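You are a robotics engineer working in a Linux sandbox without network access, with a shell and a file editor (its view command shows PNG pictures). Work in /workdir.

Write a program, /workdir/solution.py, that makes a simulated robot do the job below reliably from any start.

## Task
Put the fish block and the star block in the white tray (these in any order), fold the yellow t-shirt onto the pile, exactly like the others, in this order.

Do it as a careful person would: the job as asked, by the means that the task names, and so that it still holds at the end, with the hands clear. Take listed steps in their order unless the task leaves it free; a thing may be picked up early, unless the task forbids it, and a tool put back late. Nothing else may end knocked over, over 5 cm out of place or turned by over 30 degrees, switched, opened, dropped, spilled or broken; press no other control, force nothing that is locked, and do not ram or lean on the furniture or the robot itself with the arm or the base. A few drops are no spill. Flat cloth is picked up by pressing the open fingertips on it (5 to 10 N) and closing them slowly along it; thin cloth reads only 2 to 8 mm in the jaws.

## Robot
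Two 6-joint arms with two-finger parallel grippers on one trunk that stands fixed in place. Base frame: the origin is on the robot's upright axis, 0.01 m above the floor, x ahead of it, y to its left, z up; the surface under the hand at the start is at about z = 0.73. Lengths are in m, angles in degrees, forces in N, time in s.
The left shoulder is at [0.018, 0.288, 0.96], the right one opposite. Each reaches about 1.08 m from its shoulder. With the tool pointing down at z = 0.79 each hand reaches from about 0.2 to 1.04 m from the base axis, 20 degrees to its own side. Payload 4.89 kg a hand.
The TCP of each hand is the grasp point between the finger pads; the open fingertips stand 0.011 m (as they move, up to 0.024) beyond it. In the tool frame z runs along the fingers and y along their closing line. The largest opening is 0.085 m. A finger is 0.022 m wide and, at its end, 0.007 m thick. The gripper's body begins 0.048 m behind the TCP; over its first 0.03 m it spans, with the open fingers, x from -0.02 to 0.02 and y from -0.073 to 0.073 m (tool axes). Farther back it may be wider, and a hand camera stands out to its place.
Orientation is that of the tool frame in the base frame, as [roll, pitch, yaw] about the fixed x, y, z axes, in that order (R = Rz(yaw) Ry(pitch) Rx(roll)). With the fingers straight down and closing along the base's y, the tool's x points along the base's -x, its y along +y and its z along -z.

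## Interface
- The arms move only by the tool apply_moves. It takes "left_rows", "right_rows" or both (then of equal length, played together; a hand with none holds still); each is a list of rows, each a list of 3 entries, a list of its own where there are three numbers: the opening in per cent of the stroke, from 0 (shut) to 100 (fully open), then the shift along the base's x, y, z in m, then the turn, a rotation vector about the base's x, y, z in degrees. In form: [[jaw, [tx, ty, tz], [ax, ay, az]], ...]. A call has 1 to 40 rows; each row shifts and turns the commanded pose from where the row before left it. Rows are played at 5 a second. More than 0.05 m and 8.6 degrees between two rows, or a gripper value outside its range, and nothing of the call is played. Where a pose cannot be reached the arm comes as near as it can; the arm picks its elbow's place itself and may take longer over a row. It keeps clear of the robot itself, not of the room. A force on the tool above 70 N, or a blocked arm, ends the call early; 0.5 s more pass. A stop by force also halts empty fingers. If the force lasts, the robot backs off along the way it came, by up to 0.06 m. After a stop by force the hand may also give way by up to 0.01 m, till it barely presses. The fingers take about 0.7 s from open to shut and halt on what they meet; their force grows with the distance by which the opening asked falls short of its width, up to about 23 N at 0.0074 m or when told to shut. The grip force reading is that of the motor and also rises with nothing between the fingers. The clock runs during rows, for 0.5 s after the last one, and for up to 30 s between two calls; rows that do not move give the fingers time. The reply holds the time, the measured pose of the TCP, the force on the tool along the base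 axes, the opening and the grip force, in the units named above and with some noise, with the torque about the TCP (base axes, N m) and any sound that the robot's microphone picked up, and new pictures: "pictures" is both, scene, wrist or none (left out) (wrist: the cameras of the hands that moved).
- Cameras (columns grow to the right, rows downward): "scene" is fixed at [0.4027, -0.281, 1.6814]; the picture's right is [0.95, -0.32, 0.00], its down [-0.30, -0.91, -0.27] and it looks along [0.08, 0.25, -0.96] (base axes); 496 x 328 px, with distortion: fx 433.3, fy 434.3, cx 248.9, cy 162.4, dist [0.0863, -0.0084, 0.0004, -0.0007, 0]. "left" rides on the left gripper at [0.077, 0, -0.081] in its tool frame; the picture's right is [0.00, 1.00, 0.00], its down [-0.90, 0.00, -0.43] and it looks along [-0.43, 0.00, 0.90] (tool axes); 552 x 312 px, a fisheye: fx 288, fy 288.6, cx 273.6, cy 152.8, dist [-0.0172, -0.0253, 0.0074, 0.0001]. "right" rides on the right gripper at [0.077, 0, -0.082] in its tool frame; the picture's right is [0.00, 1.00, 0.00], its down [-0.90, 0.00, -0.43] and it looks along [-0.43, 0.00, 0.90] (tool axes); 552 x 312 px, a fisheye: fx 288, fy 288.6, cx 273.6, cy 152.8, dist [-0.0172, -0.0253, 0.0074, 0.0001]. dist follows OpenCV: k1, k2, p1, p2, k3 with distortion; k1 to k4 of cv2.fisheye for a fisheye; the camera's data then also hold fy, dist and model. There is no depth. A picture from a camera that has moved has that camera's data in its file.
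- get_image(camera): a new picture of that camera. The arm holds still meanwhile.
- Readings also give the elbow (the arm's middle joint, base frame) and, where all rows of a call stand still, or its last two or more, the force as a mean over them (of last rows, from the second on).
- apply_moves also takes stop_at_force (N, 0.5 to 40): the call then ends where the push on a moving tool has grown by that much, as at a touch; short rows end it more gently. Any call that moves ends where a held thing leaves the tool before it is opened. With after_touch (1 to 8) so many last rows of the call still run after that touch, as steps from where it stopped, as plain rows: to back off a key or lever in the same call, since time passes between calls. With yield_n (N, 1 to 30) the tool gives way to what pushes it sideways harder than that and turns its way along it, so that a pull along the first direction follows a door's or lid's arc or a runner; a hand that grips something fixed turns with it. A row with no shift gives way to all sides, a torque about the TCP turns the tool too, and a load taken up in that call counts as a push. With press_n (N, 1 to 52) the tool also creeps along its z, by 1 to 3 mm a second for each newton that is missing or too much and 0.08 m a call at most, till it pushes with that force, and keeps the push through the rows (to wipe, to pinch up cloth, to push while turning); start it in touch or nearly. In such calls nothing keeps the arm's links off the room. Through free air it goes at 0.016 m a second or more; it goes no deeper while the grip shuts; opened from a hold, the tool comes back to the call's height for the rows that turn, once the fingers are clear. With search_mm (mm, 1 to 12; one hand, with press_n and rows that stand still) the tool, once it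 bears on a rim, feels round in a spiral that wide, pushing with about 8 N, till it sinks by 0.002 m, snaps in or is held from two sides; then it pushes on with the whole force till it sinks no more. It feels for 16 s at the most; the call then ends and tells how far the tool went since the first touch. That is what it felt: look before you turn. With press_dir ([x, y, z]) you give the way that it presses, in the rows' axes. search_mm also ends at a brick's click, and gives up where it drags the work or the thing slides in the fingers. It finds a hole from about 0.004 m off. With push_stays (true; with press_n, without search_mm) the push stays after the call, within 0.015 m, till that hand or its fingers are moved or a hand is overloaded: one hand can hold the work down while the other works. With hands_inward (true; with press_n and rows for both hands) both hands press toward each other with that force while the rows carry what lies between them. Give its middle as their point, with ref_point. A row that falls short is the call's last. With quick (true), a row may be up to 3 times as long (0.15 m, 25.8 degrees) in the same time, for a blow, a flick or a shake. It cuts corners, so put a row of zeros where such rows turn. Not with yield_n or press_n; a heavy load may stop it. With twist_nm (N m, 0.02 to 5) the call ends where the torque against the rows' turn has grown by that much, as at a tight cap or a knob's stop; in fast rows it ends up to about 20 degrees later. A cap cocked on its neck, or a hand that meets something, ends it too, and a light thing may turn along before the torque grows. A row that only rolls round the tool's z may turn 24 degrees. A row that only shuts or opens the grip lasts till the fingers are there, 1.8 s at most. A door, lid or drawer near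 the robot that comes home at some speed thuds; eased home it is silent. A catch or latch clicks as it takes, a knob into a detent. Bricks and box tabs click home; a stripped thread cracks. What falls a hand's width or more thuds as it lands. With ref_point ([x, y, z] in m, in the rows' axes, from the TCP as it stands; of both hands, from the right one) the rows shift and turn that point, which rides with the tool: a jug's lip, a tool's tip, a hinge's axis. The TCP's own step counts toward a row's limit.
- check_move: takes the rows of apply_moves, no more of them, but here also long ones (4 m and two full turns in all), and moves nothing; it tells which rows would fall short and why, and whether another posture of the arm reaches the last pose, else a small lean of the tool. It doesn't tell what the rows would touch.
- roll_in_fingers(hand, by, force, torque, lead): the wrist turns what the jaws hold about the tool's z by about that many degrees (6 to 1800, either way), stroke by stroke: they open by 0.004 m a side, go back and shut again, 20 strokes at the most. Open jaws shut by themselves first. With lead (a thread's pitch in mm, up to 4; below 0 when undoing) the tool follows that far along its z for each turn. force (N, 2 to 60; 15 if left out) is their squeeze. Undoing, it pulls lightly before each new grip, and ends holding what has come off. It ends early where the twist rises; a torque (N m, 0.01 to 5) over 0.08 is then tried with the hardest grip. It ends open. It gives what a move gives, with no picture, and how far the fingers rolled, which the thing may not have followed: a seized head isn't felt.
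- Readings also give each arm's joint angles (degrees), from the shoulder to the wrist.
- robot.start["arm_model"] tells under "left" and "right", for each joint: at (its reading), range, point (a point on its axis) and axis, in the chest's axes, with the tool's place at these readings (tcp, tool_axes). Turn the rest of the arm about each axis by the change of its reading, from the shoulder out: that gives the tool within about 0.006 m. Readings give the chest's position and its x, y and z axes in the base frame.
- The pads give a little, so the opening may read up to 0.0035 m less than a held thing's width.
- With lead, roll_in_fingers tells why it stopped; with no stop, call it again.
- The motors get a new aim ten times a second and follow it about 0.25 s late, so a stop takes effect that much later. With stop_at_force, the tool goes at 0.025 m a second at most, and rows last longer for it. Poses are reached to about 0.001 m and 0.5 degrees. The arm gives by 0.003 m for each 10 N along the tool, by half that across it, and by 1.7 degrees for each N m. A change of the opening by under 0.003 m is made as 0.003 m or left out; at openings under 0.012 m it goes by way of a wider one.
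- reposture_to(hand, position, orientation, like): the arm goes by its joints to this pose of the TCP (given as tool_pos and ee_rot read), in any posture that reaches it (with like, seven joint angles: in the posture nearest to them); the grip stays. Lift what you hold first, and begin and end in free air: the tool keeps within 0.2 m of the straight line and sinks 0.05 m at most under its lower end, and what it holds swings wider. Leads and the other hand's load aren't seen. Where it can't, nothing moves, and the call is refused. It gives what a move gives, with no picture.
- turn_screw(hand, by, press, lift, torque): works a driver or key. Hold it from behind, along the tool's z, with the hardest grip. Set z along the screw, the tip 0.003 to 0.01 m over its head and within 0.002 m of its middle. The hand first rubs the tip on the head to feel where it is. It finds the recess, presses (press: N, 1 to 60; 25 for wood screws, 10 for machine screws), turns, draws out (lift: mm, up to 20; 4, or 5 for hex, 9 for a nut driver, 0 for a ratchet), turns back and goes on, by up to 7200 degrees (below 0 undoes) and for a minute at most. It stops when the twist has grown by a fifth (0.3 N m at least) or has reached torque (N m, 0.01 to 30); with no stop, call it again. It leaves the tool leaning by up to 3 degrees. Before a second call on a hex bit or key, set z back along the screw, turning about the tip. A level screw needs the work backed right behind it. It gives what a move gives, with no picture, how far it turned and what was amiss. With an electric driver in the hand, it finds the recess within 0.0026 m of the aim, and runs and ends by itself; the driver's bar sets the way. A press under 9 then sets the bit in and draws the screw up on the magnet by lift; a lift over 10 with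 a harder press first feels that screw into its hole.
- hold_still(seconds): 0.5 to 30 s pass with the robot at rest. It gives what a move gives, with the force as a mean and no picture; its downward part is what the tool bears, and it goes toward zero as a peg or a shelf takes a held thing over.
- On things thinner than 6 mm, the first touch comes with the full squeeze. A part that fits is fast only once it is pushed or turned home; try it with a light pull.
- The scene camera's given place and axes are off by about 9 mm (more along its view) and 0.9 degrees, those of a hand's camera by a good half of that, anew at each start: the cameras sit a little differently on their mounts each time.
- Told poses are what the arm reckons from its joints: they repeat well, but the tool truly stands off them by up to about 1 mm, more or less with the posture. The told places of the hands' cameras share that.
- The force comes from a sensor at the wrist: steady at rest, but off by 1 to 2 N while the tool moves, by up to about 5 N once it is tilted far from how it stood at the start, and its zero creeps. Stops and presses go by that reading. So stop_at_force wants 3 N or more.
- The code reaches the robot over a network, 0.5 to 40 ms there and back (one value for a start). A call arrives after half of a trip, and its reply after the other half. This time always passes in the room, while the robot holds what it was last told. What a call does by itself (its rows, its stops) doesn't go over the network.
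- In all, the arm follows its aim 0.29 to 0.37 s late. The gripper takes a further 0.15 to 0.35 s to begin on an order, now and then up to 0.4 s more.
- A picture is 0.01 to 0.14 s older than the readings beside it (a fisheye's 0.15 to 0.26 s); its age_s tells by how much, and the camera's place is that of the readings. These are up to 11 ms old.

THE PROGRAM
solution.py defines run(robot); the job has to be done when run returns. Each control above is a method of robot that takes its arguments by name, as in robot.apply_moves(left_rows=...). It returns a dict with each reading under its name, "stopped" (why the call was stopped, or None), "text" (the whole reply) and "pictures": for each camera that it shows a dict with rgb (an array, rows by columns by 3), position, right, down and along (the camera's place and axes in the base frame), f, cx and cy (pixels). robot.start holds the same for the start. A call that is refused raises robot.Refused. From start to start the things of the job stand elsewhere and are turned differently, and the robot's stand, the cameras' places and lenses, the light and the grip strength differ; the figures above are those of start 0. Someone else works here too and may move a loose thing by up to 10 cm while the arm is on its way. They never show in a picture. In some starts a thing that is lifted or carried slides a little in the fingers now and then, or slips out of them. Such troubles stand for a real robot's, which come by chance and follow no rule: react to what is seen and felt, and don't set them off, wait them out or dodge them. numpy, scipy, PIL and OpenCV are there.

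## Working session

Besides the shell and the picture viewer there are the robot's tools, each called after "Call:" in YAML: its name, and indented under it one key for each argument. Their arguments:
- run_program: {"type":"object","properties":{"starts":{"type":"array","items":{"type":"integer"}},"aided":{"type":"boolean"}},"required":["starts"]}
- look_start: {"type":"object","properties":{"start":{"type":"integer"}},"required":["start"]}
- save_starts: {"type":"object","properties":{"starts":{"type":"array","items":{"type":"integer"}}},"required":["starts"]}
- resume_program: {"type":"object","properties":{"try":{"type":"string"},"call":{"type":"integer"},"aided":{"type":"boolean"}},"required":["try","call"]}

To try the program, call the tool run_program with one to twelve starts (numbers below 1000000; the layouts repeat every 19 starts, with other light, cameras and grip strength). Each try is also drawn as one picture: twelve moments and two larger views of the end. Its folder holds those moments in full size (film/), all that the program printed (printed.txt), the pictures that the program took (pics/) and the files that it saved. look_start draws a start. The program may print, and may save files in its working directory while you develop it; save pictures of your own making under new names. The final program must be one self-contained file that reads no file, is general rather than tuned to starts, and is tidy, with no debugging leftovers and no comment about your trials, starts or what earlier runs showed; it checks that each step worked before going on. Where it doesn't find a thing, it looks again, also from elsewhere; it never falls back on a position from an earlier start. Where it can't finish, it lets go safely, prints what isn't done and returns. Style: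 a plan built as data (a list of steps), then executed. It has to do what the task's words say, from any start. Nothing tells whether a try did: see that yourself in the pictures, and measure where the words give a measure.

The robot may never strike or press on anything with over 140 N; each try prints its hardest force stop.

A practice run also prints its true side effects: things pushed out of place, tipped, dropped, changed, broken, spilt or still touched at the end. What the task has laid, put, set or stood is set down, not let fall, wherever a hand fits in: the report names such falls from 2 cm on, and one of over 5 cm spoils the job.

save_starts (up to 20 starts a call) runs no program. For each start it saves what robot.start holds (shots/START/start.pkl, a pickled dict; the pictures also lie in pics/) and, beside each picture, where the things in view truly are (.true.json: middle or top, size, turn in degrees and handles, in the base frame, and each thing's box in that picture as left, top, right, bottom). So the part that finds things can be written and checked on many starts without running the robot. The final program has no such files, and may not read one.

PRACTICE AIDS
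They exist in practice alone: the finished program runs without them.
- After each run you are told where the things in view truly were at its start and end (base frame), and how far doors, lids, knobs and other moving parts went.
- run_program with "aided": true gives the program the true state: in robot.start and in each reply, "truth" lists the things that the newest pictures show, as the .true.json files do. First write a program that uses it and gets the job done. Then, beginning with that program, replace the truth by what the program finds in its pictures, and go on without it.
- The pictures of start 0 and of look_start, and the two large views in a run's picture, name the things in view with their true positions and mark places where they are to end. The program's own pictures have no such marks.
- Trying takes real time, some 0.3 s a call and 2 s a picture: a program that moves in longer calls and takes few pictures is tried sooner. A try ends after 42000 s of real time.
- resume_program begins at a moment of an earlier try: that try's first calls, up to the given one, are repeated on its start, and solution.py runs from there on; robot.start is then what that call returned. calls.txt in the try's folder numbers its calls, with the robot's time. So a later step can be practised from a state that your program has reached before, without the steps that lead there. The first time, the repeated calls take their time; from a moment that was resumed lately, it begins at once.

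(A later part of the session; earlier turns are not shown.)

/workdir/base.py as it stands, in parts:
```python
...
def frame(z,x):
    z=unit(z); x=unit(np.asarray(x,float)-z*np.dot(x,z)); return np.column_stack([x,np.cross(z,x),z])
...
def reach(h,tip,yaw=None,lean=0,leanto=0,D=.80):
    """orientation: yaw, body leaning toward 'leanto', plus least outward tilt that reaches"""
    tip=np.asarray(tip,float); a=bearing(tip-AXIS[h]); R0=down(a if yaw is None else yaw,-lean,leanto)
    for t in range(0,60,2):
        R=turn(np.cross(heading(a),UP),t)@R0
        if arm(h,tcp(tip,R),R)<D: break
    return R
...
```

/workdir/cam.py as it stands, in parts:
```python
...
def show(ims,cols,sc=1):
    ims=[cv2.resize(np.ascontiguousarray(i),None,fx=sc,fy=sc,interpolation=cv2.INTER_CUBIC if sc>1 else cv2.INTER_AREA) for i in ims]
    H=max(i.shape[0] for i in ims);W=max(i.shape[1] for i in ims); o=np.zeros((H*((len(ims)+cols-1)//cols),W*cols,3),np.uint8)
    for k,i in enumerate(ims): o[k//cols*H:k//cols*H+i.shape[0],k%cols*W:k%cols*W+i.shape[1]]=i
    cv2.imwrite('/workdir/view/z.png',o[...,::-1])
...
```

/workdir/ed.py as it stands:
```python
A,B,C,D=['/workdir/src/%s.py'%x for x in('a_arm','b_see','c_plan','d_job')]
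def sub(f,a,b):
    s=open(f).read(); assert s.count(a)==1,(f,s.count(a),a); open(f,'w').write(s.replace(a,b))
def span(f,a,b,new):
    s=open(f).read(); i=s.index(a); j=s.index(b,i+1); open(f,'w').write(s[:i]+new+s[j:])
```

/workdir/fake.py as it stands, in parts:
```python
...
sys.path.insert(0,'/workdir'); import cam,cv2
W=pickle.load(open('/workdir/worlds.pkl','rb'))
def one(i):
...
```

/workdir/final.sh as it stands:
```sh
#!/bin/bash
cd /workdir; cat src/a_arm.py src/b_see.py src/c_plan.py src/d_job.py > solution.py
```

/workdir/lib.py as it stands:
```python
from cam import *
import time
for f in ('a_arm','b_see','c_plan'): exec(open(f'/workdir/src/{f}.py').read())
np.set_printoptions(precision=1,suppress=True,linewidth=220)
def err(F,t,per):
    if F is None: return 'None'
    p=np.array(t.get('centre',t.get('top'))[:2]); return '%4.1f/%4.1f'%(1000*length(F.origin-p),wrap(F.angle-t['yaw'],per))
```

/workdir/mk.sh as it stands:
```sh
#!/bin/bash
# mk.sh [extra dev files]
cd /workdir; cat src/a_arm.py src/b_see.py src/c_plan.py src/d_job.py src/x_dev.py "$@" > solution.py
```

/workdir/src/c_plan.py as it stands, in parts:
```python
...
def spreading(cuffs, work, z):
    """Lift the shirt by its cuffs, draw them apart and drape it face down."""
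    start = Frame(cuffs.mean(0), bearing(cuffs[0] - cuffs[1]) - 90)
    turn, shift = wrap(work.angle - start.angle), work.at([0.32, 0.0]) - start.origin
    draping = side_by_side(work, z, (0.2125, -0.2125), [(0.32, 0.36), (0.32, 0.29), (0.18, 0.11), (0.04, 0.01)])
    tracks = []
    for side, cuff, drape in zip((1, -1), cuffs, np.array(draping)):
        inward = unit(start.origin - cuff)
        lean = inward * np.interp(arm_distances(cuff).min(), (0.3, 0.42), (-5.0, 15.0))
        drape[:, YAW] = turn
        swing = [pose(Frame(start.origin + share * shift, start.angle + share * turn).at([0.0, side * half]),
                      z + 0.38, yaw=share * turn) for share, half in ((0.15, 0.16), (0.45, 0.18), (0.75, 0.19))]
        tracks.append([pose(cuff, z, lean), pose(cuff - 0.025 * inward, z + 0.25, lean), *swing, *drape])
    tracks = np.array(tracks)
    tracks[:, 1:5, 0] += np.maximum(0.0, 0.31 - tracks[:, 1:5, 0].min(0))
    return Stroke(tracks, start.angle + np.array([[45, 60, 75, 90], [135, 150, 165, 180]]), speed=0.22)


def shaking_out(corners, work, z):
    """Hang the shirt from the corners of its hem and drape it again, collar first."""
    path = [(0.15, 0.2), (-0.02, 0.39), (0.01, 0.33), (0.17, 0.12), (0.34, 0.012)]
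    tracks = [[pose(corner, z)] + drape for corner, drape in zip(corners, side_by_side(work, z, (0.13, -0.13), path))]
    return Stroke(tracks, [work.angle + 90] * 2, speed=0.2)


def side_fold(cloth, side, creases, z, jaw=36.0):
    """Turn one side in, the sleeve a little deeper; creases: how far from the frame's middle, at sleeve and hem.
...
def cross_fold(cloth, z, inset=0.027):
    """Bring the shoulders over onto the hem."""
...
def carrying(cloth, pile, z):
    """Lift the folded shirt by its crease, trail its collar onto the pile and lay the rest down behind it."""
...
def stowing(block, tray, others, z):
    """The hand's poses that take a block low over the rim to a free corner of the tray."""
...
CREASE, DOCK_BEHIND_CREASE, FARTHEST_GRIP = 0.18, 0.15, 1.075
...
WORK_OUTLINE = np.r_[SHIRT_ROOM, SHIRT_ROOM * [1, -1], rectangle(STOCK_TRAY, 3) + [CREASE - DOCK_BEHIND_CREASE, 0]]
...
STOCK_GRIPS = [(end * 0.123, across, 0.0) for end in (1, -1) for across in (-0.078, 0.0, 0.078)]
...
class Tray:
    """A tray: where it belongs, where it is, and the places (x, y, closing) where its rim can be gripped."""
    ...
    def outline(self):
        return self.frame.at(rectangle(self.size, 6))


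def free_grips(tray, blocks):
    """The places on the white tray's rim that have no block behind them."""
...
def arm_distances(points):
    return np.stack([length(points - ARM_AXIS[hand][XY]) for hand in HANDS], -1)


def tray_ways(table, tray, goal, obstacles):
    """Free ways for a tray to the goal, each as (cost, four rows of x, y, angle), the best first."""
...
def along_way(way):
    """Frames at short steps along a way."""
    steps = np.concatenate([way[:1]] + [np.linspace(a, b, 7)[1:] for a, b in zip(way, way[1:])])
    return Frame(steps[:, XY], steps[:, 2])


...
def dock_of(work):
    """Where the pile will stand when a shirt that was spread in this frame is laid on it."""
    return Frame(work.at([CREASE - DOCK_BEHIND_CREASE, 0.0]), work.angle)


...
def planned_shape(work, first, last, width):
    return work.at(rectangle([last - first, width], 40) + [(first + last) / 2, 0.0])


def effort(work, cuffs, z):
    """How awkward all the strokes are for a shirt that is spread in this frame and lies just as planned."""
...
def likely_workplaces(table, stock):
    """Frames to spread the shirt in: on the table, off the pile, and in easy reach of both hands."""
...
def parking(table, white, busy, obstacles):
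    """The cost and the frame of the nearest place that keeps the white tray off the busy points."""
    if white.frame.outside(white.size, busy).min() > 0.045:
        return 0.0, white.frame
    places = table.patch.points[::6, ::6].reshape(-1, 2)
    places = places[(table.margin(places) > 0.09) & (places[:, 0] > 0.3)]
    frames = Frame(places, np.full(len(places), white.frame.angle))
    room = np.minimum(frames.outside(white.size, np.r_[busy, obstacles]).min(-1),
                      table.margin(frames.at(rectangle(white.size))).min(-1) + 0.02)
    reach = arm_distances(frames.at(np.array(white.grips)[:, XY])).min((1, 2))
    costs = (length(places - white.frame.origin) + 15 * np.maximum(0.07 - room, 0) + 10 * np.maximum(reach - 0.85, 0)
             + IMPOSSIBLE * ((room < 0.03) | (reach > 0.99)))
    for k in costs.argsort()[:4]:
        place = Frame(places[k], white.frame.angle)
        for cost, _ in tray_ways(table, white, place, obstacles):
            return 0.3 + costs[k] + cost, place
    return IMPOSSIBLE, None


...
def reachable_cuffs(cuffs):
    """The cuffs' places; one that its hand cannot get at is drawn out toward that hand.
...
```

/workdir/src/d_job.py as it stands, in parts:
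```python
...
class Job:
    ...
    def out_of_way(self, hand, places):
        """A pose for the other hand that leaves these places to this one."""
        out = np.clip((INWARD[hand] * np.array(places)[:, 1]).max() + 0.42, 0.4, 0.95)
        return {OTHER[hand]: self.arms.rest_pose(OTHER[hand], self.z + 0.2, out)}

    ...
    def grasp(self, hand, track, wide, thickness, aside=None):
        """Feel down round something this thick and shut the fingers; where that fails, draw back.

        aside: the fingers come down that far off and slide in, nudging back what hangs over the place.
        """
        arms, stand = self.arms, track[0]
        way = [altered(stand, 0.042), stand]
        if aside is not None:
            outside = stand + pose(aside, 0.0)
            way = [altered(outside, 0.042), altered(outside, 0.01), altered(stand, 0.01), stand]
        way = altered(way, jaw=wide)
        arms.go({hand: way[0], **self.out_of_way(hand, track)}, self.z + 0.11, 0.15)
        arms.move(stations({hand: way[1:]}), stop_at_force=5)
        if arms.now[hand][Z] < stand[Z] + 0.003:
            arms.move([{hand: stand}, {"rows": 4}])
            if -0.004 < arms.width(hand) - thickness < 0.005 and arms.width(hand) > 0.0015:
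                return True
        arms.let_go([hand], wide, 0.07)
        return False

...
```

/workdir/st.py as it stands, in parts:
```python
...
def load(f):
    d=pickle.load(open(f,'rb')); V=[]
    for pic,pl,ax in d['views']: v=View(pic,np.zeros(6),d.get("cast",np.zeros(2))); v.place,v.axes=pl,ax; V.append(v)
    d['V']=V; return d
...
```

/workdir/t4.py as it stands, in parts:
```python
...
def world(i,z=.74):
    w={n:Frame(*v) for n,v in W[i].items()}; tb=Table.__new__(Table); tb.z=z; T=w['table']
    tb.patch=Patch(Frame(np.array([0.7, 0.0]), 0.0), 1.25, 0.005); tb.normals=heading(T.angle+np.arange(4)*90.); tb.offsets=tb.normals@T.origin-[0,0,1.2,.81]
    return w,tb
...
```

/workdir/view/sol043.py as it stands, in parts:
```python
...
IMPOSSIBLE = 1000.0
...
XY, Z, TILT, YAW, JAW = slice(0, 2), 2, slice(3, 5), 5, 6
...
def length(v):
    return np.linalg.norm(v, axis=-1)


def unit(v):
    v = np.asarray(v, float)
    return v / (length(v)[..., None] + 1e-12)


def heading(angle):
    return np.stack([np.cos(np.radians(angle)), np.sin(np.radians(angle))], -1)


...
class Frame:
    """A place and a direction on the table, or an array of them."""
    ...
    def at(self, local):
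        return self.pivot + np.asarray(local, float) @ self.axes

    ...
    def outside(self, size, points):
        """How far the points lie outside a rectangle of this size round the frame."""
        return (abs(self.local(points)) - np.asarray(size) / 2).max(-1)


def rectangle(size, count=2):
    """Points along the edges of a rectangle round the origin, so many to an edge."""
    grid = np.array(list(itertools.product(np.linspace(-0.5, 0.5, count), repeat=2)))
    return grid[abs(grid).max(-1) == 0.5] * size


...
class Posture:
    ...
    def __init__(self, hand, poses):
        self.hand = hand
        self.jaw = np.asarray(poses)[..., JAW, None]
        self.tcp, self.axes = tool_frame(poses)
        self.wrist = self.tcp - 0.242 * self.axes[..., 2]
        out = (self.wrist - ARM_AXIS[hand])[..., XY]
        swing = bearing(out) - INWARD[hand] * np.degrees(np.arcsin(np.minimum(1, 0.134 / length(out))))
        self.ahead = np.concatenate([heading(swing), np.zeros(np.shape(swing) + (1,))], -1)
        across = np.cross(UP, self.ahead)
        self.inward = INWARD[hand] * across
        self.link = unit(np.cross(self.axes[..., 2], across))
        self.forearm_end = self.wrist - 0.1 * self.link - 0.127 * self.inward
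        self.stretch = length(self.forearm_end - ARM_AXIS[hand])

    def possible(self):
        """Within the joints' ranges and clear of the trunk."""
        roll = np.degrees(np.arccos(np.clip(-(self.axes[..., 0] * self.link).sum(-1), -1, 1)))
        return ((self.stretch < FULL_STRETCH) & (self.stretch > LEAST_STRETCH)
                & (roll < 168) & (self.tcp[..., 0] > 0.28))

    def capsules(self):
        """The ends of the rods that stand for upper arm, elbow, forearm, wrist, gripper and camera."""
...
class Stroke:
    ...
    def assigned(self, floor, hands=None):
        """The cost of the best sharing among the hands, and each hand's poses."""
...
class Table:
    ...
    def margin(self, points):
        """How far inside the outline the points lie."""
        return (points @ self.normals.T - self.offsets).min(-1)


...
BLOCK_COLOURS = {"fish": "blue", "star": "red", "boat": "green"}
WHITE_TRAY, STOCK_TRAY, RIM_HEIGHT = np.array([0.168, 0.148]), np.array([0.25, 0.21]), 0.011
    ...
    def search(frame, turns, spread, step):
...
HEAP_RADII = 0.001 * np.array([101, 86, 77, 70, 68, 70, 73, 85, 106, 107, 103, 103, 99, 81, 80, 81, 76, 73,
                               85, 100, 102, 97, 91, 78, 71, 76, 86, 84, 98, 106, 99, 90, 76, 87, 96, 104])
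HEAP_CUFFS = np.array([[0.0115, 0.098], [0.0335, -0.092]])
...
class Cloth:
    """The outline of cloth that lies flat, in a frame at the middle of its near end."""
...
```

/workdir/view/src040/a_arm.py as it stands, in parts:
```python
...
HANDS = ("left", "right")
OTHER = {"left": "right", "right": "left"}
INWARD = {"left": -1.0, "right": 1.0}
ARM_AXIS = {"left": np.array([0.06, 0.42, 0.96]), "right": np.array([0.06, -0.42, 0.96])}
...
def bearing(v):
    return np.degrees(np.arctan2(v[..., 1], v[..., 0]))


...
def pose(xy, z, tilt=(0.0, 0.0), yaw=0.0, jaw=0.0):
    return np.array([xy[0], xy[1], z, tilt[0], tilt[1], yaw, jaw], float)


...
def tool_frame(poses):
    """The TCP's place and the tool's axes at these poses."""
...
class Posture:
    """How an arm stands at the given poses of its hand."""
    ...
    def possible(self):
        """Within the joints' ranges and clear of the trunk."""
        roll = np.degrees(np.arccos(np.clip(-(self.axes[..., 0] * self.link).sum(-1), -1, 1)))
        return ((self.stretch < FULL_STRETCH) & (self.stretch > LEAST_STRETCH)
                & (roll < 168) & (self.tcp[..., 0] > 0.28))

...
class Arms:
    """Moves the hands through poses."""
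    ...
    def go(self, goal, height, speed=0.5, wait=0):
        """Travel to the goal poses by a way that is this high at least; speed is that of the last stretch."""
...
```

```bash
cd /workdir && python - <<'E'
import pickle,numpy as np
W=pickle.load(open('worlds.pkl','rb')); r=np.random.default_rng(1); out={}
base=[i for i in W if i not in(3,48,29)]
for n in range(66):
    i=base[n%22]; w=W[i]; a=r.normal()*8; d=r.normal(size=2)*[.03,.06]; c=w['white'][0]; t=np.radians(a); R=np.array([[np.cos(t),-np.sin(t)],[np.sin(t),np.cos(t)]])
    out[10000*(n//22+1)+i]={k:(c+d+R@(p-c),an+a) for k,(p,an) in w.items()}
pickle.dump(out,open('worlds_rand.pkl','wb'))
E
sed -i "s#open('/workdir/worlds.pkl','rb')#open('/workdir/'+os.environ.get('WORLDS','worlds.pkl'),'rb')#" fake.py
./mk.sh; (OMP_NUM_THREADS=1 python fake.py 3 48 29 2 64; WORLDS=worlds_rand.pkl OMP_NUM_THREADS=1 python -u fake.py) > view/rand.txt 2>&1; ./final.sh; cut -c1-230 view/rand.txt
```

```text
3 gap 0.061 t 70 Not done: make room for folding: the pile is beyond the reach of both hands.
48 gap 0.212 t 68 Not done: make room for folding: the pile is beyond the reach of both hands.
29 gap 0.195 t 72 Not done: make room for folding: the pile is beyond the reach of both hands.
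2 gap 0.013 t 254 
64 gap 0.011 t 259 
10000 gap 0.013 t 231 
10001 gap 0.198 t 71 Not done: make room for folding: there is no room on the table where both hands can fold.
10002 gap 0.022 t 251 
10004 gap 0.019 t 232 
10005 gap 0.010 t 228 
10006 gap 0.010 t 238 
10007 gap 0.021 t 234 
10008 gap 0.011 t 229 
10009 gap 0.013 t 233 
10010 gap 0.019 t 250 
10011 gap 0.008 t 234 
10012 gap 0.019 t 232 
10013 gap 0.214 t 70 Not done: make room for folding: there is no room on the table where both hands can fold.
10014 gap 0.021 t 228 
10015 gap 0.021 t 226 
10016 gap 0.021 t 232 
10017 gap 0.011 t 233 
10018 gap 0.019 t 230 
10040 gap 0.019 t 225 
10064 gap 0.016 t 245 
10072 gap 0.019 t 225 
10022 gap 0.027 t 71 Not done: make room for folding: there is no room on the table where both hands can fold.
20000 gap 0.024 t 242 
20001 gap 0.009 t 233 
20002 gap 0.021 t 251 
20004 gap 0.019 t 240 
20005 gap 0.014 t 224 
20006 gap 0.014 t 241 
20007 gap 0.030 t 256 
20008 gap 0.019 t 232 
20009 gap 0.019 t 233 
20010 gap 0.019 t 244 
20011 gap 0.007 t 230 
20012 gap 0.019 t 233 
20013 gap 0.021 t 222 
20014 gap 0.019 t 230 
20015 gap 0.022 t 253 
20016 gap 0.019 t 231 
20017 gap 0.017 t 239 
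20018 gap 0.019 t 230 
20040 gap 0.019 t 226 
20064 gap 0.084 t 69 Not done: make room for folding: the pile is beyond the reach of both hands.
20072 gap 0.019 t 212 Not done: slide the white tray back: the arms are in each other's way.
20022 gap 0.035 t 71 Not done: make room for folding: there is no room on the table where both hands can fold.
30000 gap 0.019 t 227 
30001 gap 0.012 t 235 
30002 gap 0.008 t 253 
30004 gap 0.019 t 231 
30005 gap 0.019 t 234 
30006 gap 0.009 t 241 
30007 gap 0.020 t 269 
30008 gap 0.011 t 232 
30009 gap 0.018 t 249 
30010 gap 0.019 t 253 
30011 gap 0.016 t 229 
30012 gap 0.019 t 239 
30013 gap 0.019 t 225 
30014 gap 0.021 t 227 
30015 gap 0.020 t 224 
30016 gap 0.019 t 228 
30017 gap 0.019 t 234 
30018 gap 0.012 t 276 
30040 gap 0.019 t 229 
30064 gap 0.009 t 258 
30072 gap 0.036 t 51 Not done: put the star block in the white tray: no hand can take the block to a free place in the tray.
30022 gap 0.070 t 72 Not done: make room for folding: there is no room on the table where both hands can fold.
```

```bash
cd /workdir; sed -i "s#open('worlds.pkl','rb')#open(__import__('os').environ.get('WORLDS','worlds.pkl'),'rb')#" t4.py; cat > t32.py <<'E'
from t4 import *
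def diag(i):
    w,tb=world(i); white=Tray(WHITE_TRAY,w['white'],w['white'],[]); stock=Tray(STOCK_TRAY,w['stock'],w['stock'],STOCK_GRIPS); B={n:w[n] for n in BLOCK_COLOURS}
    heap=w['heap'].at(heading(np.arange(0,360,10))*HEAP_RADII[:,None]); c0=w['heap'].at(HEAP_CUFFS); cuffs=reachable_cuffs(c0); z=tb.z
    o=[f"{i} table {100*w['table'].origin} {w['table'].angle:.0f} white {100*w['white'].origin} star {100*w['star'].origin} cuffs {100*c0.ravel()} -> {100*cuffs.ravel()} d {100*arm_distances(cuffs).ravel()}"]
    works=likely_workplaces(tb,stock); M=[]
    for work in works:
        body,sleeves,strip,packet=[planned_shape(work,*e) for e in((0,.37,.29),(.05,.14,.35),(0,.37,.17),(CREASE,.37,.17))]
        flat,strip,packet=[Cloth(p,work.angle) for p in(np.r_[body,sleeves],strip,packet)]
        M.append([s.assigned(z)[0] for s in(cross_fold(strip,z),carrying(packet,dock_of(work),z),side_fold(flat,1,.0825,z),side_fold(flat,-1,.0825,z),shaking_out(work.at([[.3,.13],[.3,-.13]]),work,z),spreading(cuffs,work,z))])
    M=np.array(M); o.append(f'   {len(works)} works; possible per stroke {(M<1000).sum(0)} all {(M<1000).all(1).sum()} best {M.sum(1).min():.0f}')
    return '\n'.join(o)
if __name__=='__main__':
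    for r in Pool(2).imap(diag,[int(a) for a in sys.argv[1:]]): print(r)
E
export WORLDS=worlds_rand.pkl OMP_NUM_THREADS=1; python t32.py 10001 10013 10022 20022 30022 20072 30072; WORLDS=worlds.pkl python t32.py 1 13 22 72; python t4.py 10001 10013 10022 20022 30022 20072 30072
```

```text
10001 table [ 73.3 -30.4] 28 white [75.8  7.6] star [61.4 16.7] cuffs [ 87.5  -8.1  76.8 -23.9] -> [ 87.5  -8.1  76.8 -23.9] d [95.7 88.3 96.7 73. ]
   40 works; possible per stroke [27 28 36 39 24  8] all 3 best 97
10013 table [14.5 -9.2] -46 white [51.4  0.8] star [56.8 14.8] cuffs [ 44.6 -17.2  26.3 -11.7] -> [ 44.6 -17.2  26.3 -11.7] d [70.7 45.9 57.4 36.5]
   40 works; possible per stroke [40 40 40 40 40  0] all 0 best 1027
10022 table [ 20.2 -66.2] -16 white [ 45.9 -39.7] star [ 46.7 -26.2] cuffs [ 45.9 -57.6  27.  -60.6] -> [ 56.5 -43.1  27.  -60.6] d [ 98.9  50.5 104.7  28. ]
   40 works; possible per stroke [38 39 40 39 38  0] all 0 best 1036
20022 table [ 20.9 -62.3] -11 white [ 44.3 -33.7] star [ 43.9 -20.1] cuffs [ 45.7 -51.6  27.2 -56.1] -> [ 45.7 -51.6  27.2 -56.1] d [101.7  40.9 100.4  25.4]
   40 works; possible per stroke [40 40 40 40 40  0] all 0 best 1028
30022 table [ 21.1 -60.5] -20 white [ 48.6 -35.9] star [ 50.4 -22.4] cuffs [ 47.3 -53.8  28.3 -55.4] -> [ 47.3 -53.8  28.3 -55.4] d [104.3  43.   99.9  26. ]
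   40 works; possible per stroke [40 40 40 40 35  0] all 0 best 1041
20072 table [ 24.1 -25.5] -3 white [43.3  7.6] star [38.1 21.7] cuffs [ 46.6 -12.4  28.5 -18.3] -> [ 46.6 -12.4  28.5 -18.3] d [67.9 50.3 64.4 32.6]
   40 works; possible per stroke [40 40 40 40 40 38] all 38 best 36
30072 table [ 25.1 -24.5] 15 white [33.4 12.9] star [24.2 24.7] cuffs [ 42.6  -5.1  27.1 -16.3] -> [ 42.6  -5.1  27.1 -16.3] d [59.7 52.  62.  33.3]
   40 works; possible per stroke [36 38 39 40 40  0] all 0 best 1027
1 table [ 77.5 -32.9] 38 white [73.1  4.9] star [57.3 11.3] cuffs [ 87.4  -8.4  79.8 -25.9] -> [ 87.4  -8.4  79.8 -25.9] d [ 95.8  88.1 100.3  75.5]
   40 works; possible per stroke [37 33 39 40 30 11] all 9 best 67
13 table [ 20.2 -12.8] -42 white [56.3 -0.2] star [60.7 14.1] cuffs [ 50.9 -18.6  32.2 -14.4] -> [ 50.9 -18.6  32.2 -14.4] d [75.4 50.6 62.2 38. ]
   40 works; possible per stroke [40 40 40 40 40 37] all 37 best 37
22 table [ 24. -67.] -7 white [ 45.3 -36.9] star [ 44.  -23.4] cuffs [ 48.  -54.6  29.8 -60.5] -> [ 50.5 -49.9  29.8 -60.5] d [102.1  45.2 105.2  30.1]
   40 works; possible per stroke [39 38 40 39 40 21] all 19 best 51
72 table [ 28.3 -23.3] 7 white [41.5 12.6] star [34.  25.6] cuffs [ 48.3  -6.4  31.4 -15.5] -> [ 48.3  -6.4  31.4 -15.5] d [64.3 55.3 62.8 36.7]
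   40 works; possible per stroke [39 40 40 40 40 32] all 31 best 36
10001 there is no room on the table where both hands can fold
10013 there is no room on the table where both hands can fold
10022 there is no room on the table where both hands can fold
20022 there is no room on the table where both hands can fold
30022 there is no room on the table where both hands can fold
20072 [74.  6.] -165.0 effort 38 14s l0/0 | l8/-84 | l6/84 | l0/0 |
30072 no hand can take the block to a free place in the tray
```

View /workdir/view/z.png

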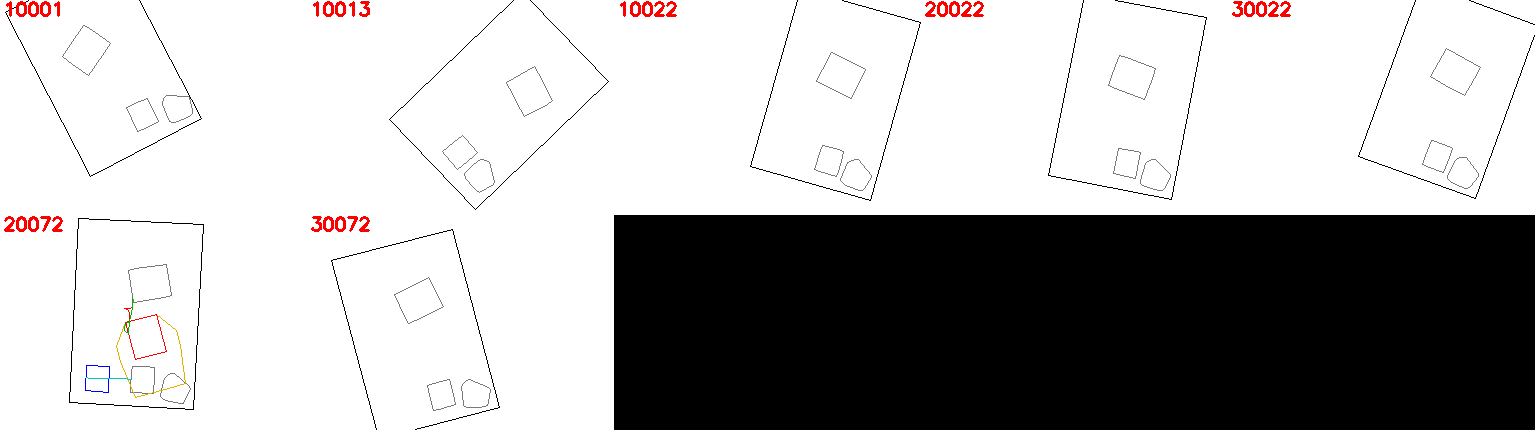

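```bash
cd /workdir && ls src; grep -l check_move src/* runs/034*/solution.py runs/013*/solution.py | head; f=$(ls -d runs/034*/solution.py | head -1); tail -32 $f | cut -c1-220; echo; tail -14 /tmp/dry_start20072/log.txt | cut -c1-220; cat src/x_dev.py | cut -c1-200
```

```text
a_arm.py
b_see.py
c_plan.py
d_job.py
e0.py
e1.py
e2.py
e3.py
e4.py
e5.py
g1.py
v1.py
x_dev.py
src/e4.py
runs/034_start24/solution.py
runs/034_start5/solution.py
runs/013_start0/solution.py
runs/013_start1/solution.py
        start, end = raised(self.now), raised(goal)
        lift = {hand: q for hand, q in start.items() if q[Z] > self.now[hand][Z] + 0.002}
        escapes = [{hand: drawn_back(hand, way) for hand in hands}
                   for way in (0.1, 0.3) for hands in (HANDS, HANDS[:1], HANDS[1:])]
        for escape in [{}] + escapes:
            for detour in detours({**start, **escape}):
                route = [station for station in (lift, escape, *detour, end) if station]
                if self.is_clear(route + [goal]):
                    yield route

import time,pickle,os
def gaps(q):
    a,b=(e[...,:,None,:] for e in Posture('left',q['left']).capsules()); c,d=(e[...,None,:,:] for e in Posture('right',q['right']).capsules())
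    return segment_distance(a,b,c,d)-Posture.RADII[:,None]-Posture.RADII
def run(robot):
    arms=Arms(robot); rng=np.random.default_rng(int(os.getcwd().split('start')[-1])); out=[]; t0=time.time()
    arms.go({h:pose((.55,-.35*INWARD[h]),1.0,jaw=35.) for h in HANDS},.9)
    while time.time()-t0<200:
        H=HANDS[rng.integers(2)]; M=OTHER[H]; s=-INWARD[H]
        def rp(h,xy,z): return pose(xy,z,rng.normal(size=2)*10,bearing(np.array(xy)-ARM_AXIS[h][XY])+rng.uniform(-130,130),35.)
        qh=rp(H,(rng.uniform(.4,.9),s*rng.uniform(-.3,.3)),rng.uniform(.75,1.1)); qm=rp(M,(rng.uniform(.3,.55),s*rng.uniform(-.15,.35)),rng.uniform(.75,1.15))
        d=unit(rng.normal(size=3)); T={H:np.tile(qh,(36,1)),M:qm+np.outer(np.arange(36)*.004,np.r_[d,0,0,0,0])}
        if not all(Posture(h,T[h][[0,-1]]).possible().all() for h in HANDS) or T[M][:,2].min()<.74 or T[M][:,0].min()<.31: continue
        G=gaps({h:T[h][[0,-1]] for h in HANDS})
        if G[0].min()<.06 or G[1].min()>0 or min(np.unravel_index(G[1].argmin(),G[1].shape))>1: continue
        rows={}
        for h in HANDS:
            p,R=tool_frame(np.r_[[arms.now[h]],T[h]]); rows[h+'_rows']=[[35.,a,b] for a,b in zip(np.diff(p,axis=0).tolist(),Rotation.from_matrix(R[1:]@R[:-1].transpose(0,2,1)).as_rotvec(degrees=True).tolist())]
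        try: r=robot.check_move(**rows)
        except robot.Refused as e: r={'text':'REF '+str(e)}
        out.append((T,r['text']))
    pickle.dump(out,open('chk.pkl','wb')); print(len(out))

STEP slide the pile back cpu 17
#91 t=189.3 real 0 quick l [0.71  0.017 0.994] F [0.0, 0.0, 0.0] w 0.08499999999999999 r [ 0.45  -0.4    0.963] F [0.0, 0.0, 0.0] w 0.02975
#92 t=190.6 real 0 quick l [ 0.71  -0.017  1.012] F [0.0, 0.0, 0.0] w 0.08499999999999999 r [ 0.45  -0.436  0.963] F [0.0, 0.0, 0.0] w 0.02975
#93 t=192.3 real 0 quick l [0.809 0.161 0.812] F [0.0, 0.0, 0.0] w 0.017849999999999998 r [ 0.45  -0.4    0.963] F [0.0, 0.0, 0.0] w 0.02975
#94 t=193.0 real 0 stop_at_force l [0.809 0.161 0.77 ] F [0.0, 0.0, 0.0] w 0.017849999999999998
#95 t=194.5 real 0 l [0.809 0.161 0.77 ] F [0.0, 0.0, 0.0] w 0.004
#96 t=201.0 real 0 l [0.961 0.141 0.771] F [0.0, 0.0, 0.0] w 0.004
#97 t=202.7 real 0 l [0.962 0.141 0.851] F [0.0, 0.0, 0.0] w 0.01445
#98 t=205.6 real 0 quick l [0.974 0.084 0.99 ] F [0.0, 0.0, 0.0] w 0.08499999999999999 r [ 0.45  -0.4    0.963] F [0.0, 0.0, 0.0] w 0.02975
#99 t=207.1 real 0 quick l [0.949 0.112 0.999] F [0.0, 0.0, 0.0] w 0.08499999999999999 r [ 0.45  -0.4    0.963] F [0.0, 0.0, 0.0] w 0.02975
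STEP slide the white tray back cpu 17
#100 t=209.6 real 0 quick l [0.42  0.419 0.941] F [0.0, 0.0, 0.0] w 0.08499999999999999 r [ 0.45  -0.4    0.963] F [0.0, 0.0, 0.0] w 0.02975
STEP take the hands away cpu 19
#101 t=211.7 real 0 quick l [0.45  0.42  1.051] F [0.0, 0.0, 0.0] w 0.08499999999999999 r [ 0.45  -0.42   1.051] F [0.0, 0.0, 0.0] w 0.08499999999999999

# ---- development only
import time, os, pickle
np.set_printoptions(precision=3,suppress=True,linewidth=200)
START=int(os.getcwd().split('start')[-1].split('_')[0]) if 'start' in os.getcwd() else 0
def log(*a):
    with open('log.txt','a') as f: print(*a,file=f)
class Spy:
    def __init__(s,r):
        s.r=r; s.start=r.start; s.Refused=r.Refused; s.T={}; s.n=0; s.note(r.start)
    def note(s,r):
        for t in sorted(r.get('truth',[]) or [],key=lambda t:t.get('centre',[0,0,0])[2]): s.T[t['name']]=t
    def __getattr__(s,name):
        def call(**k):
            t0=time.time(); r=getattr(s.r,name)(**k); s.n+=1; s.note(r)
            if name=='apply_moves':
                hs=[h for h in HANDS if h+'_rows' in k]
                log(f"#{s.n} t={r['t']:.1f} real {time.time()-t0:.0f}",*[x for x in k if 'rows' not in x],*[f"{h[0]} {np.array(r[h+'_tool_pos'])} F {r[h+'_contact_force']} w {r[h+'_width']}" for h in 
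                odd=[l[:200] for l in r['text'].split('\n') if not l.startswith(('t:','left_','right_','chest','left joints','right joints','pictures','stops so far'))]
                if odd: log('ODD',odd)
            if name=='get_image': log(f'#{s.n} picture',k['camera'])
            return r
        return call
STEP=['']
def _wrap(cls,name,after):
    f=getattr(cls,name)
    def g(s,*a,**k):
        r=f(s,*a,**k); after(s,r,*a); return r
    setattr(cls,name,g)
def _look(s,r,*a): s.last=r
def _shirt(s,r,*a):
    s.k=getattr(s,'k',0)+1
    pickle.dump(dict(step=STEP[0],views=[(v.picture,v.place,v.axes) for v in s.last],points=r.astype('f4'),z=s.z,up=a[1],T=dict(s.robot.T),n=s.robot.n,mounts=s.mounts,
        work=s.work and (s.work.origin,s.work.angle,0),table=(s.table.normals,s.table.offsets),blocks={n:(b.origin,b.angle) for n,b in s.blocks.items()},
        trays=[(t.home.origin,t.home.angle,t.frame.origin,t.frame.angle) for t in (s.white,s.stock)]),open('c%02d.pkl'%s.k,'wb'))
_wrap(Job,'look',_look); _wrap(Job,'see_shirt',_shirt)
_wrap(Job,'seek',lambda s,r,w,*a:w.startswith('the front') and (_shirt(s,s.pile.at(r[0]),0,.054),log('INFO edges',(1000*(np.r_[-r[0].min(0),r[0].max(0)]-np.r_[PILE,PILE]/2)).round(),'print %.0f'%wrap(
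_wrap(Job,'feel_table',lambda s,r:log('INFO z',round(s.z,4),s.robot.T.get('fish block',{}).get('foot_top_z')))
_wrap(Job,'make_room',lambda s,r:log('INFO work',s.work))
_wrap(Job,'see_flat',lambda s,r,*a:log('INFO flat L %.3f A %.3f'%(r.length,r.area),np.array([r.width(a) for a in (.015,.05,.1,.2,.3,.35)]),'ang %.1f'%wrap(r.frame.angle-s.work.angle)))
_wrap(Arms,'pinch',lambda s,r,h,*a:log('INFO pinch',*[f'{k[0]} w {s.width(k)} tilt {length(s.now[k][TILT]):.0f}' for k in h]))
def _step(st):
    f=getattr(Job,st.skill.__name__)
    def g(job,*a):
        STEP[0]=st.what; log('STEP',st.what,'cpu %.0f'%time.process_time()); f(job,*a)
    st.skill=g
for st in PLAN: _step(st)
_run=run
def run(robot): _run(Spy(robot))
```

```bash
cd /workdir && cat > t33.py <<'E'
from t4 import *
i=int(sys.argv[1]); w,tb=world(i); white=Tray(WHITE_TRAY,w['white'],w['white'],[]); stock=Tray(STOCK_TRAY,w['stock'],w['stock'],STOCK_GRIPS); B={n:w[n] for n in BLOCK_COLOURS}
heap=w['heap'].at(heading(np.arange(0,360,10))*HEAP_RADII[:,None]); cuffs=reachable_cuffs(w['heap'].at(HEAP_CUFFS)); z=tb.z
for n in('fish','star'):
    (h,t),=stowing(B[n],white.frame,[B[m] for m in B if m!=n],tb.z).items(); B[n]=Frame(t[-1,XY],white.frame.angle)
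white.grips=free_grips(white.frame,B.values()); print(100*np.array(white.grips)[:,:2])
for strain,work in sorted([(effort(k,cuffs,z),k) for k in likely_workplaces(tb,stock)],key=lambda e:e[0])[:4]:
    ways=tray_ways(tb,stock,dock_of(work),planned_shape(work,CREASE,.37,.2)[::7]); outline=work.at(WORK_OUTLINE)
    busy=[outline,(outline+outline.mean(0))/2]+[along_way(way).at(rectangle(stock.size,3)).reshape(-1,2) for _,way in ways[:1]]+[cuffs+.03*unit(cuffs-cuffs[::-1])]; busy=np.concatenate(busy); obs=np.r_[heap,stock.outline()]
    places=tb.patch.points[::6,::6].reshape(-1,2); places=places[(tb.margin(places)>.09)&(places[:,0]>.3)]; fr=Frame(places,np.full(len(places),white.frame.angle))
    room=np.minimum(fr.outside(white.size,np.r_[busy,obs]).min(-1),tb.margin(fr.at(rectangle(white.size))).min(-1)+.02); reach=arm_distances(fr.at(np.array(white.grips)[:,XY])).min((1,2))
    k=np.where(reach<.99,room,-1).argmax(); j=np.where(room>.03,reach,9).argmin()
    print('%.0f'%strain,100*work.origin,work.angle,'ways',len(ways),'park %.1f'%parking(tb,white,busy,obs)[0],'best room',100*places[k],'%.3f'%room[k],'nearest free',100*places[j],'%.3f'%reach[j])
E
WORLDS=worlds_rand.pkl OMP_NUM_THREADS=1 python t33.py 10001
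```

```text
[[-4.9  7.2]
 [-2.5  7.2]
 [ 0.   7.2]
 [ 0.  -7.2]
 [-8.2  2.2]
 [-8.2  4.3]]
97 [66. 34.] -67.5 ways 6 park 1001.8 best room [104.  16.] 0.025 nearest free [107.  13.] 1.004
129 [64. 34.] -60.0 ways 6 park 1001.7 best room [104.  22.] 0.014 nearest free [104.  -2.] 1.020
195 [64. 32.] -52.5 ways 6 park 1002.0 best room [98. -2.] 0.008 nearest free [104.  -2.] 1.020
1000 [88. 32.] -150.0 ways 6 park 2.5 best room [101.   1.] 0.051 nearest free [101.   4.] 0.971
```

```bash
cd /workdir && cat > src/e6.py <<'E'

import time,pickle,os
def run(robot):
    arms=Arms(robot); rng=np.random.default_rng(int(os.getcwd().split('start')[-1])); out=[]
    for H in HANDS:
        s=-INWARD[H]; t0=time.time()
        arms.go({H:pose((.55,.3*s),1.0,jaw=45.),OTHER[H]:pose((.45,-.8*s),1.0,jaw=45.)},.9)
        while time.time()-t0<100:
            xy=np.array([.36,s*rng.uniform(-.15,.75)]); q=pose(xy,rng.choice([.74,.74,.74,rng.uniform(.75,1.15)]),rng.normal(size=2)*[12,8]+[-5,0],bearing(xy-[.1,0]-ARM_AXIS[H][XY])+rng.uniform(-130,130),45.)
            T=q+np.outer(np.arange(40)*.006,[-1,0,0,0,0,0,0])
            if not Posture(H,q).possible(): continue
            p,R=tool_frame(np.r_[[arms.now[H]],T]); rows=[[45.,a,b] for a,b in zip(np.diff(p,axis=0).tolist(),Rotation.from_matrix(R[1:]@R[:-1].transpose(0,2,1)).as_rotvec(degrees=True).tolist())]
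            try: r=robot.check_move(**{H+'_rows':rows})
            except robot.Refused as e: r={'text':'REF '+str(e)}
            out.append((H,T,r['text']))
    pickle.dump(out,open('chk.pkl','wb')); print(len(out))
E
cat src/a_arm.py src/e6.py > solution.py
```

```text
(no output)
```

Call:
run_program:
  starts: [5,22]
  aided: true

```text
start 5: the program ran to its end; ended at 50 s after 1144 calls; force stops 0; side effects: none; picture: runs/044_start5/film.png
truly, at the start (base frame, m): fish block middle [0.512, 0.181, 0.746], turned 179.0 degrees; white tray top [0.47, 0.035, 0.736], turned -179.0 degrees; star block middle [0.383, 0.163, 0.746], turned 156.0 degrees; yellow t-shirt middle [0.469, -0.171, 0.765], its own corners (two of the hem, then the upper outer ends) [[0.438, -0.074, 0.735], [0.434, -0.166, 0.733], [0.397, -0.24, 0.736], [0.565, -0.137, 0.733]], the middle of its top edge [0.51, -0.266, 0.742], 23% lying open
truly, at the end (base frame, m): fish block middle [0.512, 0.181, 0.746], turned 179.0 degrees; white tray top [0.47, 0.035, 0.736], turned -179.0 degrees; star block middle [0.383, 0.163, 0.746], turned 156.0 degrees; yellow t-shirt middle [0.469, -0.171, 0.765], its own corners (two of the hem, then the upper outer ends) [[0.438, -0.074, 0.735], [0.434, -0.166, 0.733], [0.397, -0.24, 0.736], [0.565, -0.137, 0.733]], the middle of its top edge [0.51, -0.266, 0.742], 23% lying open; boat block middle [0.426, -0.001, 0.75], turned -179.0 degrees; print block tray middle [0.47, 0.035, 0.737], turned -179.0 degrees
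1142

start 22: the program ran to its end; ended at 36 s after 1180 calls; force stops 0; side effects: none; picture: runs/044_start22/film.png
truly, at the start (base frame, m): fish block middle [0.528, -0.237, 0.746], turned 159.0 degrees; white tray top [0.453, -0.369, 0.737], turned 173.0 degrees; star block middle [0.44, -0.234, 0.746], turned 173.0 degrees; yellow t-shirt middle [0.382, -0.554, 0.766], its own corners (two of the hem, then the upper outer ends) [[0.371, -0.453, 0.736], [0.349, -0.542, 0.734], [0.297, -0.607, 0.737], [0.483, -0.541, 0.734]], the middle of its top edge [0.402, -0.655, 0.743], 23% lying open; boat block middle [0.405, -0.398, 0.75], turned 173.0 degrees; print block tray middle [0.453, -0.369, 0.738], turned 173.0 degrees
truly, at the end (base frame, m): fish block middle [0.528, -0.237, 0.746], turned 159.0 degrees; white tray top [0.453, -0.369, 0.737], turned 173.0 degrees; star block middle [0.44, -0.234, 0.746], turned 173.0 degrees; yellow t-shirt middle [0.382, -0.554, 0.766], its own corners (two of the hem, then the upper outer ends) [[0.371, -0.453, 0.736], [0.349, -0.542, 0.734], [0.297, -0.607, 0.737], [0.483, -0.541, 0.734]], the middle of its top edge [0.402, -0.655, 0.743], 23% lying open; print block tray middle [0.453, -0.369, 0.738], turned 173.0 degrees; boat block middle [0.405, -0.398, 0.75], turned 173.0 degrees
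1178
```

```bash
cd /workdir && ./final.sh && python - <<'E'
import pickle,glob,re,collections
O=sum([pickle.load(open(f,'rb')) for f in glob.glob('runs/044*/chk.pkl')],[])
print(len(O)); print(O[0][2][:700]); print(O[1][2][:400])
print(collections.Counter(re.sub(r'[-\d.]+','N',t)[:130] for _,_,t in O).most_common(8))
E
```

```text
2320
left hand would fall short: row 9, 10, 11, 12, 13, 14, 15, 16, 17, 18, 19, 20, 21, 22, 23, 24, 25, 26, 27, 28, 29, 30, 31, 32, 33, 34, 35, 36, 37, 38, 39, 40 (row 9: the arm would meet the robot's body; short by 0.004 m and 0.0 degrees; no clear posture reaches the last pose from here)
left hand would fall short: row 31, 32, 33, 34, 35, 36, 37, 38, 39, 40 (row 31: the arm would meet the robot's body; short by 0.007 m and 0.0 degrees; no clear posture reaches the last pose from here)
[('every row is in reach', 516), ("right hand would fall short: row N, N, N, N, N, N, N, N, N, N, N (row N: the arm would meet the robot's body; short by N m and N d", 94), ("left hand would fall short: row N, N, N, N, N, N, N, N, N, N, N (row N: the arm would meet the robot's body; short by N m and N de", 92), ("left hand would fall short: row N, N, N, N, N, N, N, N, N, N (row N: the arm would meet the robot's body; short by N m and N degre", 72), ("left hand would fall short: row N, N, N, N, N, N, N, N, N, N, N, N, N, N (row N: the arm would meet the robot's body; short by N m", 57), ("right hand would fall short: row N, N, N, N, N, N, N, N, N, N (row N: the arm would meet the robot's body; short by N m and N degr", 57), ("left hand would fall short: row N, N, N, N, N, N, N, N, N, N, N, N, N, N, N (row N: the arm would meet the robot's body; short by ", 55), ("left hand would fall short: row N, N, N, N, N, N, N, N, N (row N: the arm would meet the robot's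 body; short by N m and N degrees;", 54)]
```

```bash
cd /workdir && cat > t34.py <<'E'
from lib import *
import re,collections
O=sum([pickle.load(open(f,'rb')) for f in glob.glob('runs/044*/chk.pkl')],[]); R=[]
for H,T,t in O:
    m=re.search(r'\(row (\d+): ([^;]*);',t); k=int(m[1])-1 if m else 40; R.append((H,T,k,m[2] if m else ''))
if __name__=='__main__':
    print(collections.Counter(r[3] for r in R))
    im=np.full((3,500,520,3),255,'u1')
    for H,T,k,why in R:
        if 'body' not in why: continue
        q=T[k]; P=Posture(H,q); s=-INWARD[H]; a,b=P.capsules(); E=np.r_[a[3:],b[3:]]; rad=np.tile(Posture.RADII[3:],2); j=(E[:,0]-rad).argmin()
        col=(255,0,0) if q[Z]<.75 else (0,0,255)
        for n,(x,y) in enumerate(((P.tcp[0],s*P.tcp[1]),(E[j,0]-rad[j],s*E[j,1]),(P.stretch,s*P.tcp[1]))):
            cv2.circle(im[n],(int((y+.2)*500),int(450-1000*x)),2,col,-1)
    for i in im:
        for x in(0,.1,.2,.28): cv2.line(i,(0,int(450-1000*x)),(520,int(450-1000*x)),(0,0,0)); cv2.putText(i,str(x),(0,int(447-1000*x)),0,.4,(0,0,0))
        for y in(0,.42): cv2.line(i,(int((y+.2)*500),0),(int((y+.2)*500),500),(0,160,0))
    show(list(im),3)
E
OMP_NUM_THREADS=1 python t34.py
```

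```text
Counter({"the arm would meet the robot's body": 1728, '': 516, 'joint 6 at its end (1 is at the shoulder)': 73, "the arm can't take that pose from this posture": 3})
```

View /workdir/view/z.png

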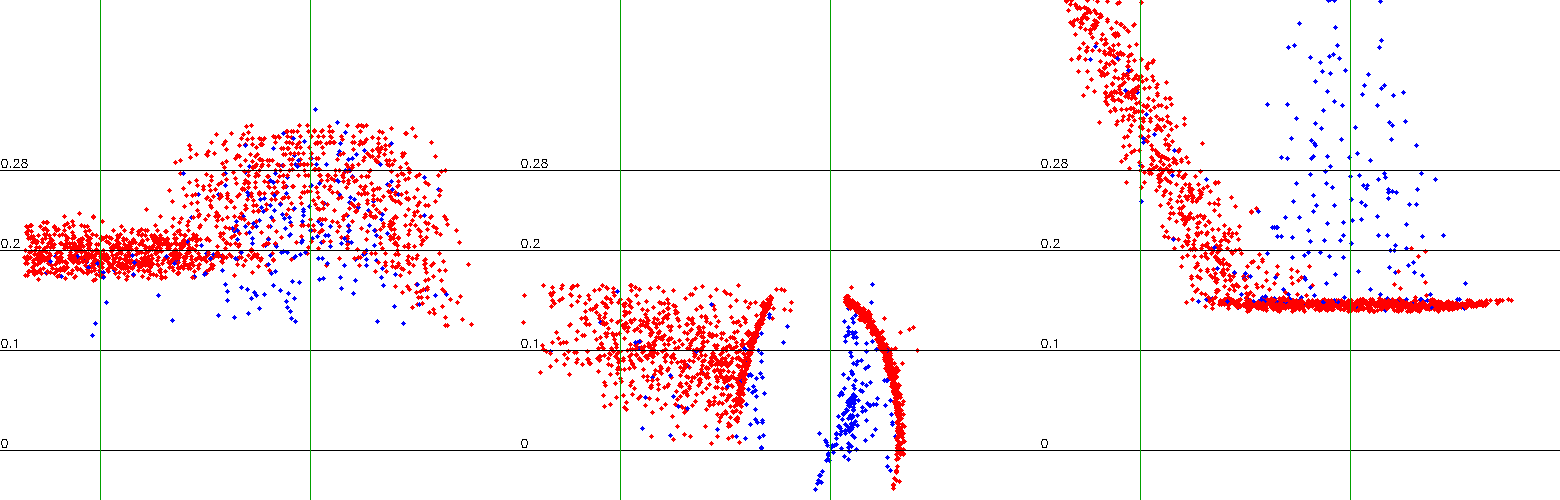

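```bash
cd /workdir && cat > t35.py <<'E'
from t34 import *
def feats(H,q):
    P=Posture(H,q); return P.stretch,P.tcp[...,0],length((P.wrist-ARM_AXIS[H])[...,:2]),((P.forearm_end-ARM_AXIS[H])*P.ahead).sum(-1)
F=np.array([feats(H,T[k]) for H,T,k,why in R if 'body' in why or 'posture' in why]); OK=np.concatenate([np.array(feats(H,T[:k])).T for H,T,k,why in R if k])
for x0,rw,rf in((.28,0,-1),(.245,0,-1),(.245,.2,-1),(.245,.22,-1),(.245,.23,-1),(.245,.24,-1),(.245,0,.06),(.245,0,.08),(.245,0,.1),(.245,0,.11),(.245,0,.12)):
    f=lambda A:(A[:,0]>.18)&(A[:,1]>x0)&(A[:,2]>rw)&(A[:,3]>rf); print(x0,rw,rf,'missed collisions',f(F).sum(),'free poses allowed %.3f'%f(OK).mean())
m=(F[:,0]>.18)&(F[:,1]>.245); print((1000*F[m]).round())
E
OMP_NUM_THREADS=1 python t35.py
```

```text
0.28 0 -1 missed collisions 12 free poses allowed 0.472
0.245 0 -1 missed collisions 30 free poses allowed 0.627
0.245 0.2 -1 missed collisions 11 free poses allowed 0.625
0.245 0.22 -1 missed collisions 2 free poses allowed 0.622
0.245 0.23 -1 missed collisions 2 free poses allowed 0.620
0.245 0.24 -1 missed collisions 1 free poses allowed 0.617
0.245 0 0.06 missed collisions 4 free poses allowed 0.624
0.245 0 0.08 missed collisions 2 free poses allowed 0.621
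0.245 0 0.1 missed collisions 1 free poses allowed 0.617
0.245 0 0.11 missed collisions 1 free poses allowed 0.613
0.245 0 0.12 missed collisions 1 free poses allowed 0.610
[[271. 295. 195.  42.]
 [215. 268. 197.  45.]
 [188. 248. 200.  48.]
 [322. 341. 202.  54.]
 [195. 251. 150. -28.]
 [250. 291. 205.  55.]
 [233. 270. 206.  58.]
 [403. 256. 178.  18.]
 [238. 268. 186.  29.]
 [293. 319. 198.  47.]
 [395. 312. 185.  28.]
 [266. 264. 203.  53.]
 [257. 295. 194.  42.]
 [199. 251. 196.  42.]
 [344. 328. 193.  39.]
 [324. 291. 202.  56.]
 [369. 276. 160. -10.]
 [364. 247. 197.  44.]
 [258. 273. 198.  46.]
 [255. 302. 195.  42.]
 [273. 280. 200.  50.]
 [292. 257. 144. -48.]
 [207. 265. 219.  75.]
 [261. 285. 200.  48.]
 [182. 279. 205.  55.]
 [257. 291. 198.  51.]
 [199. 253. 235.  95.]
 [404. 284. 178.  18.]
 [208. 269. 211.  63.]
 [197. 246. 251. 122.]]
```

```bash
cd /workdir && OMP_NUM_THREADS=1 python t4.py > view/plan_old.txt; python - <<'E'
from ed import *
sub(A,"""        swing = bearing(out) - INWARD[hand] * np.degrees(np.arcsin(np.minimum(1, 0.134 / length(out))))
""","""        self.radius = length(out)
        swing = bearing(out) - INWARD[hand] * np.degrees(np.arcsin(np.minimum(1, 0.134 / self.radius)))
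""")
sub(A,'''"""Within the joints' ranges and clear of the trunk."""''','''"""Within the joints' ranges, and clear of the trunk and the shoulder."""''')
sub(A,"(self.tcp[..., 0] > 0.28))","(self.tcp[..., 0] > 0.25) & (self.radius > 0.24))")
sub(C,"(0.3, 0.42), (-5.0, 15.0))","(0.24, 0.3, 0.42), (-20.0, -5.0, 15.0))")
sub(C,"             + IMPOSSIBLE * ((room < 0.03) | (reach > 0.99)))","             + 10 * (reach > 0.99) + IMPOSSIBLE * ((room < 0.03) | (reach > 1.03)))")
sub(D,"""        arms.go({hand: way[0], **self.out_of_way(hand, track)}, self.z + 0.11, 0.15)
""","""        try:
            arms.go({hand: way[0], **self.out_of_way(hand, track)}, self.z + 0.11, 0.15)
        except NoWay:
            return False
""")
E
OMP_NUM_THREADS=1 python t4.py > view/plan_new.txt; diff <(sed -E 's/ [0-9]+s / /' view/plan_old.txt) <(sed -E 's/ [0-9]+s / /' view/plan_new.txt); ./final.sh
```

```text
(no output)
```

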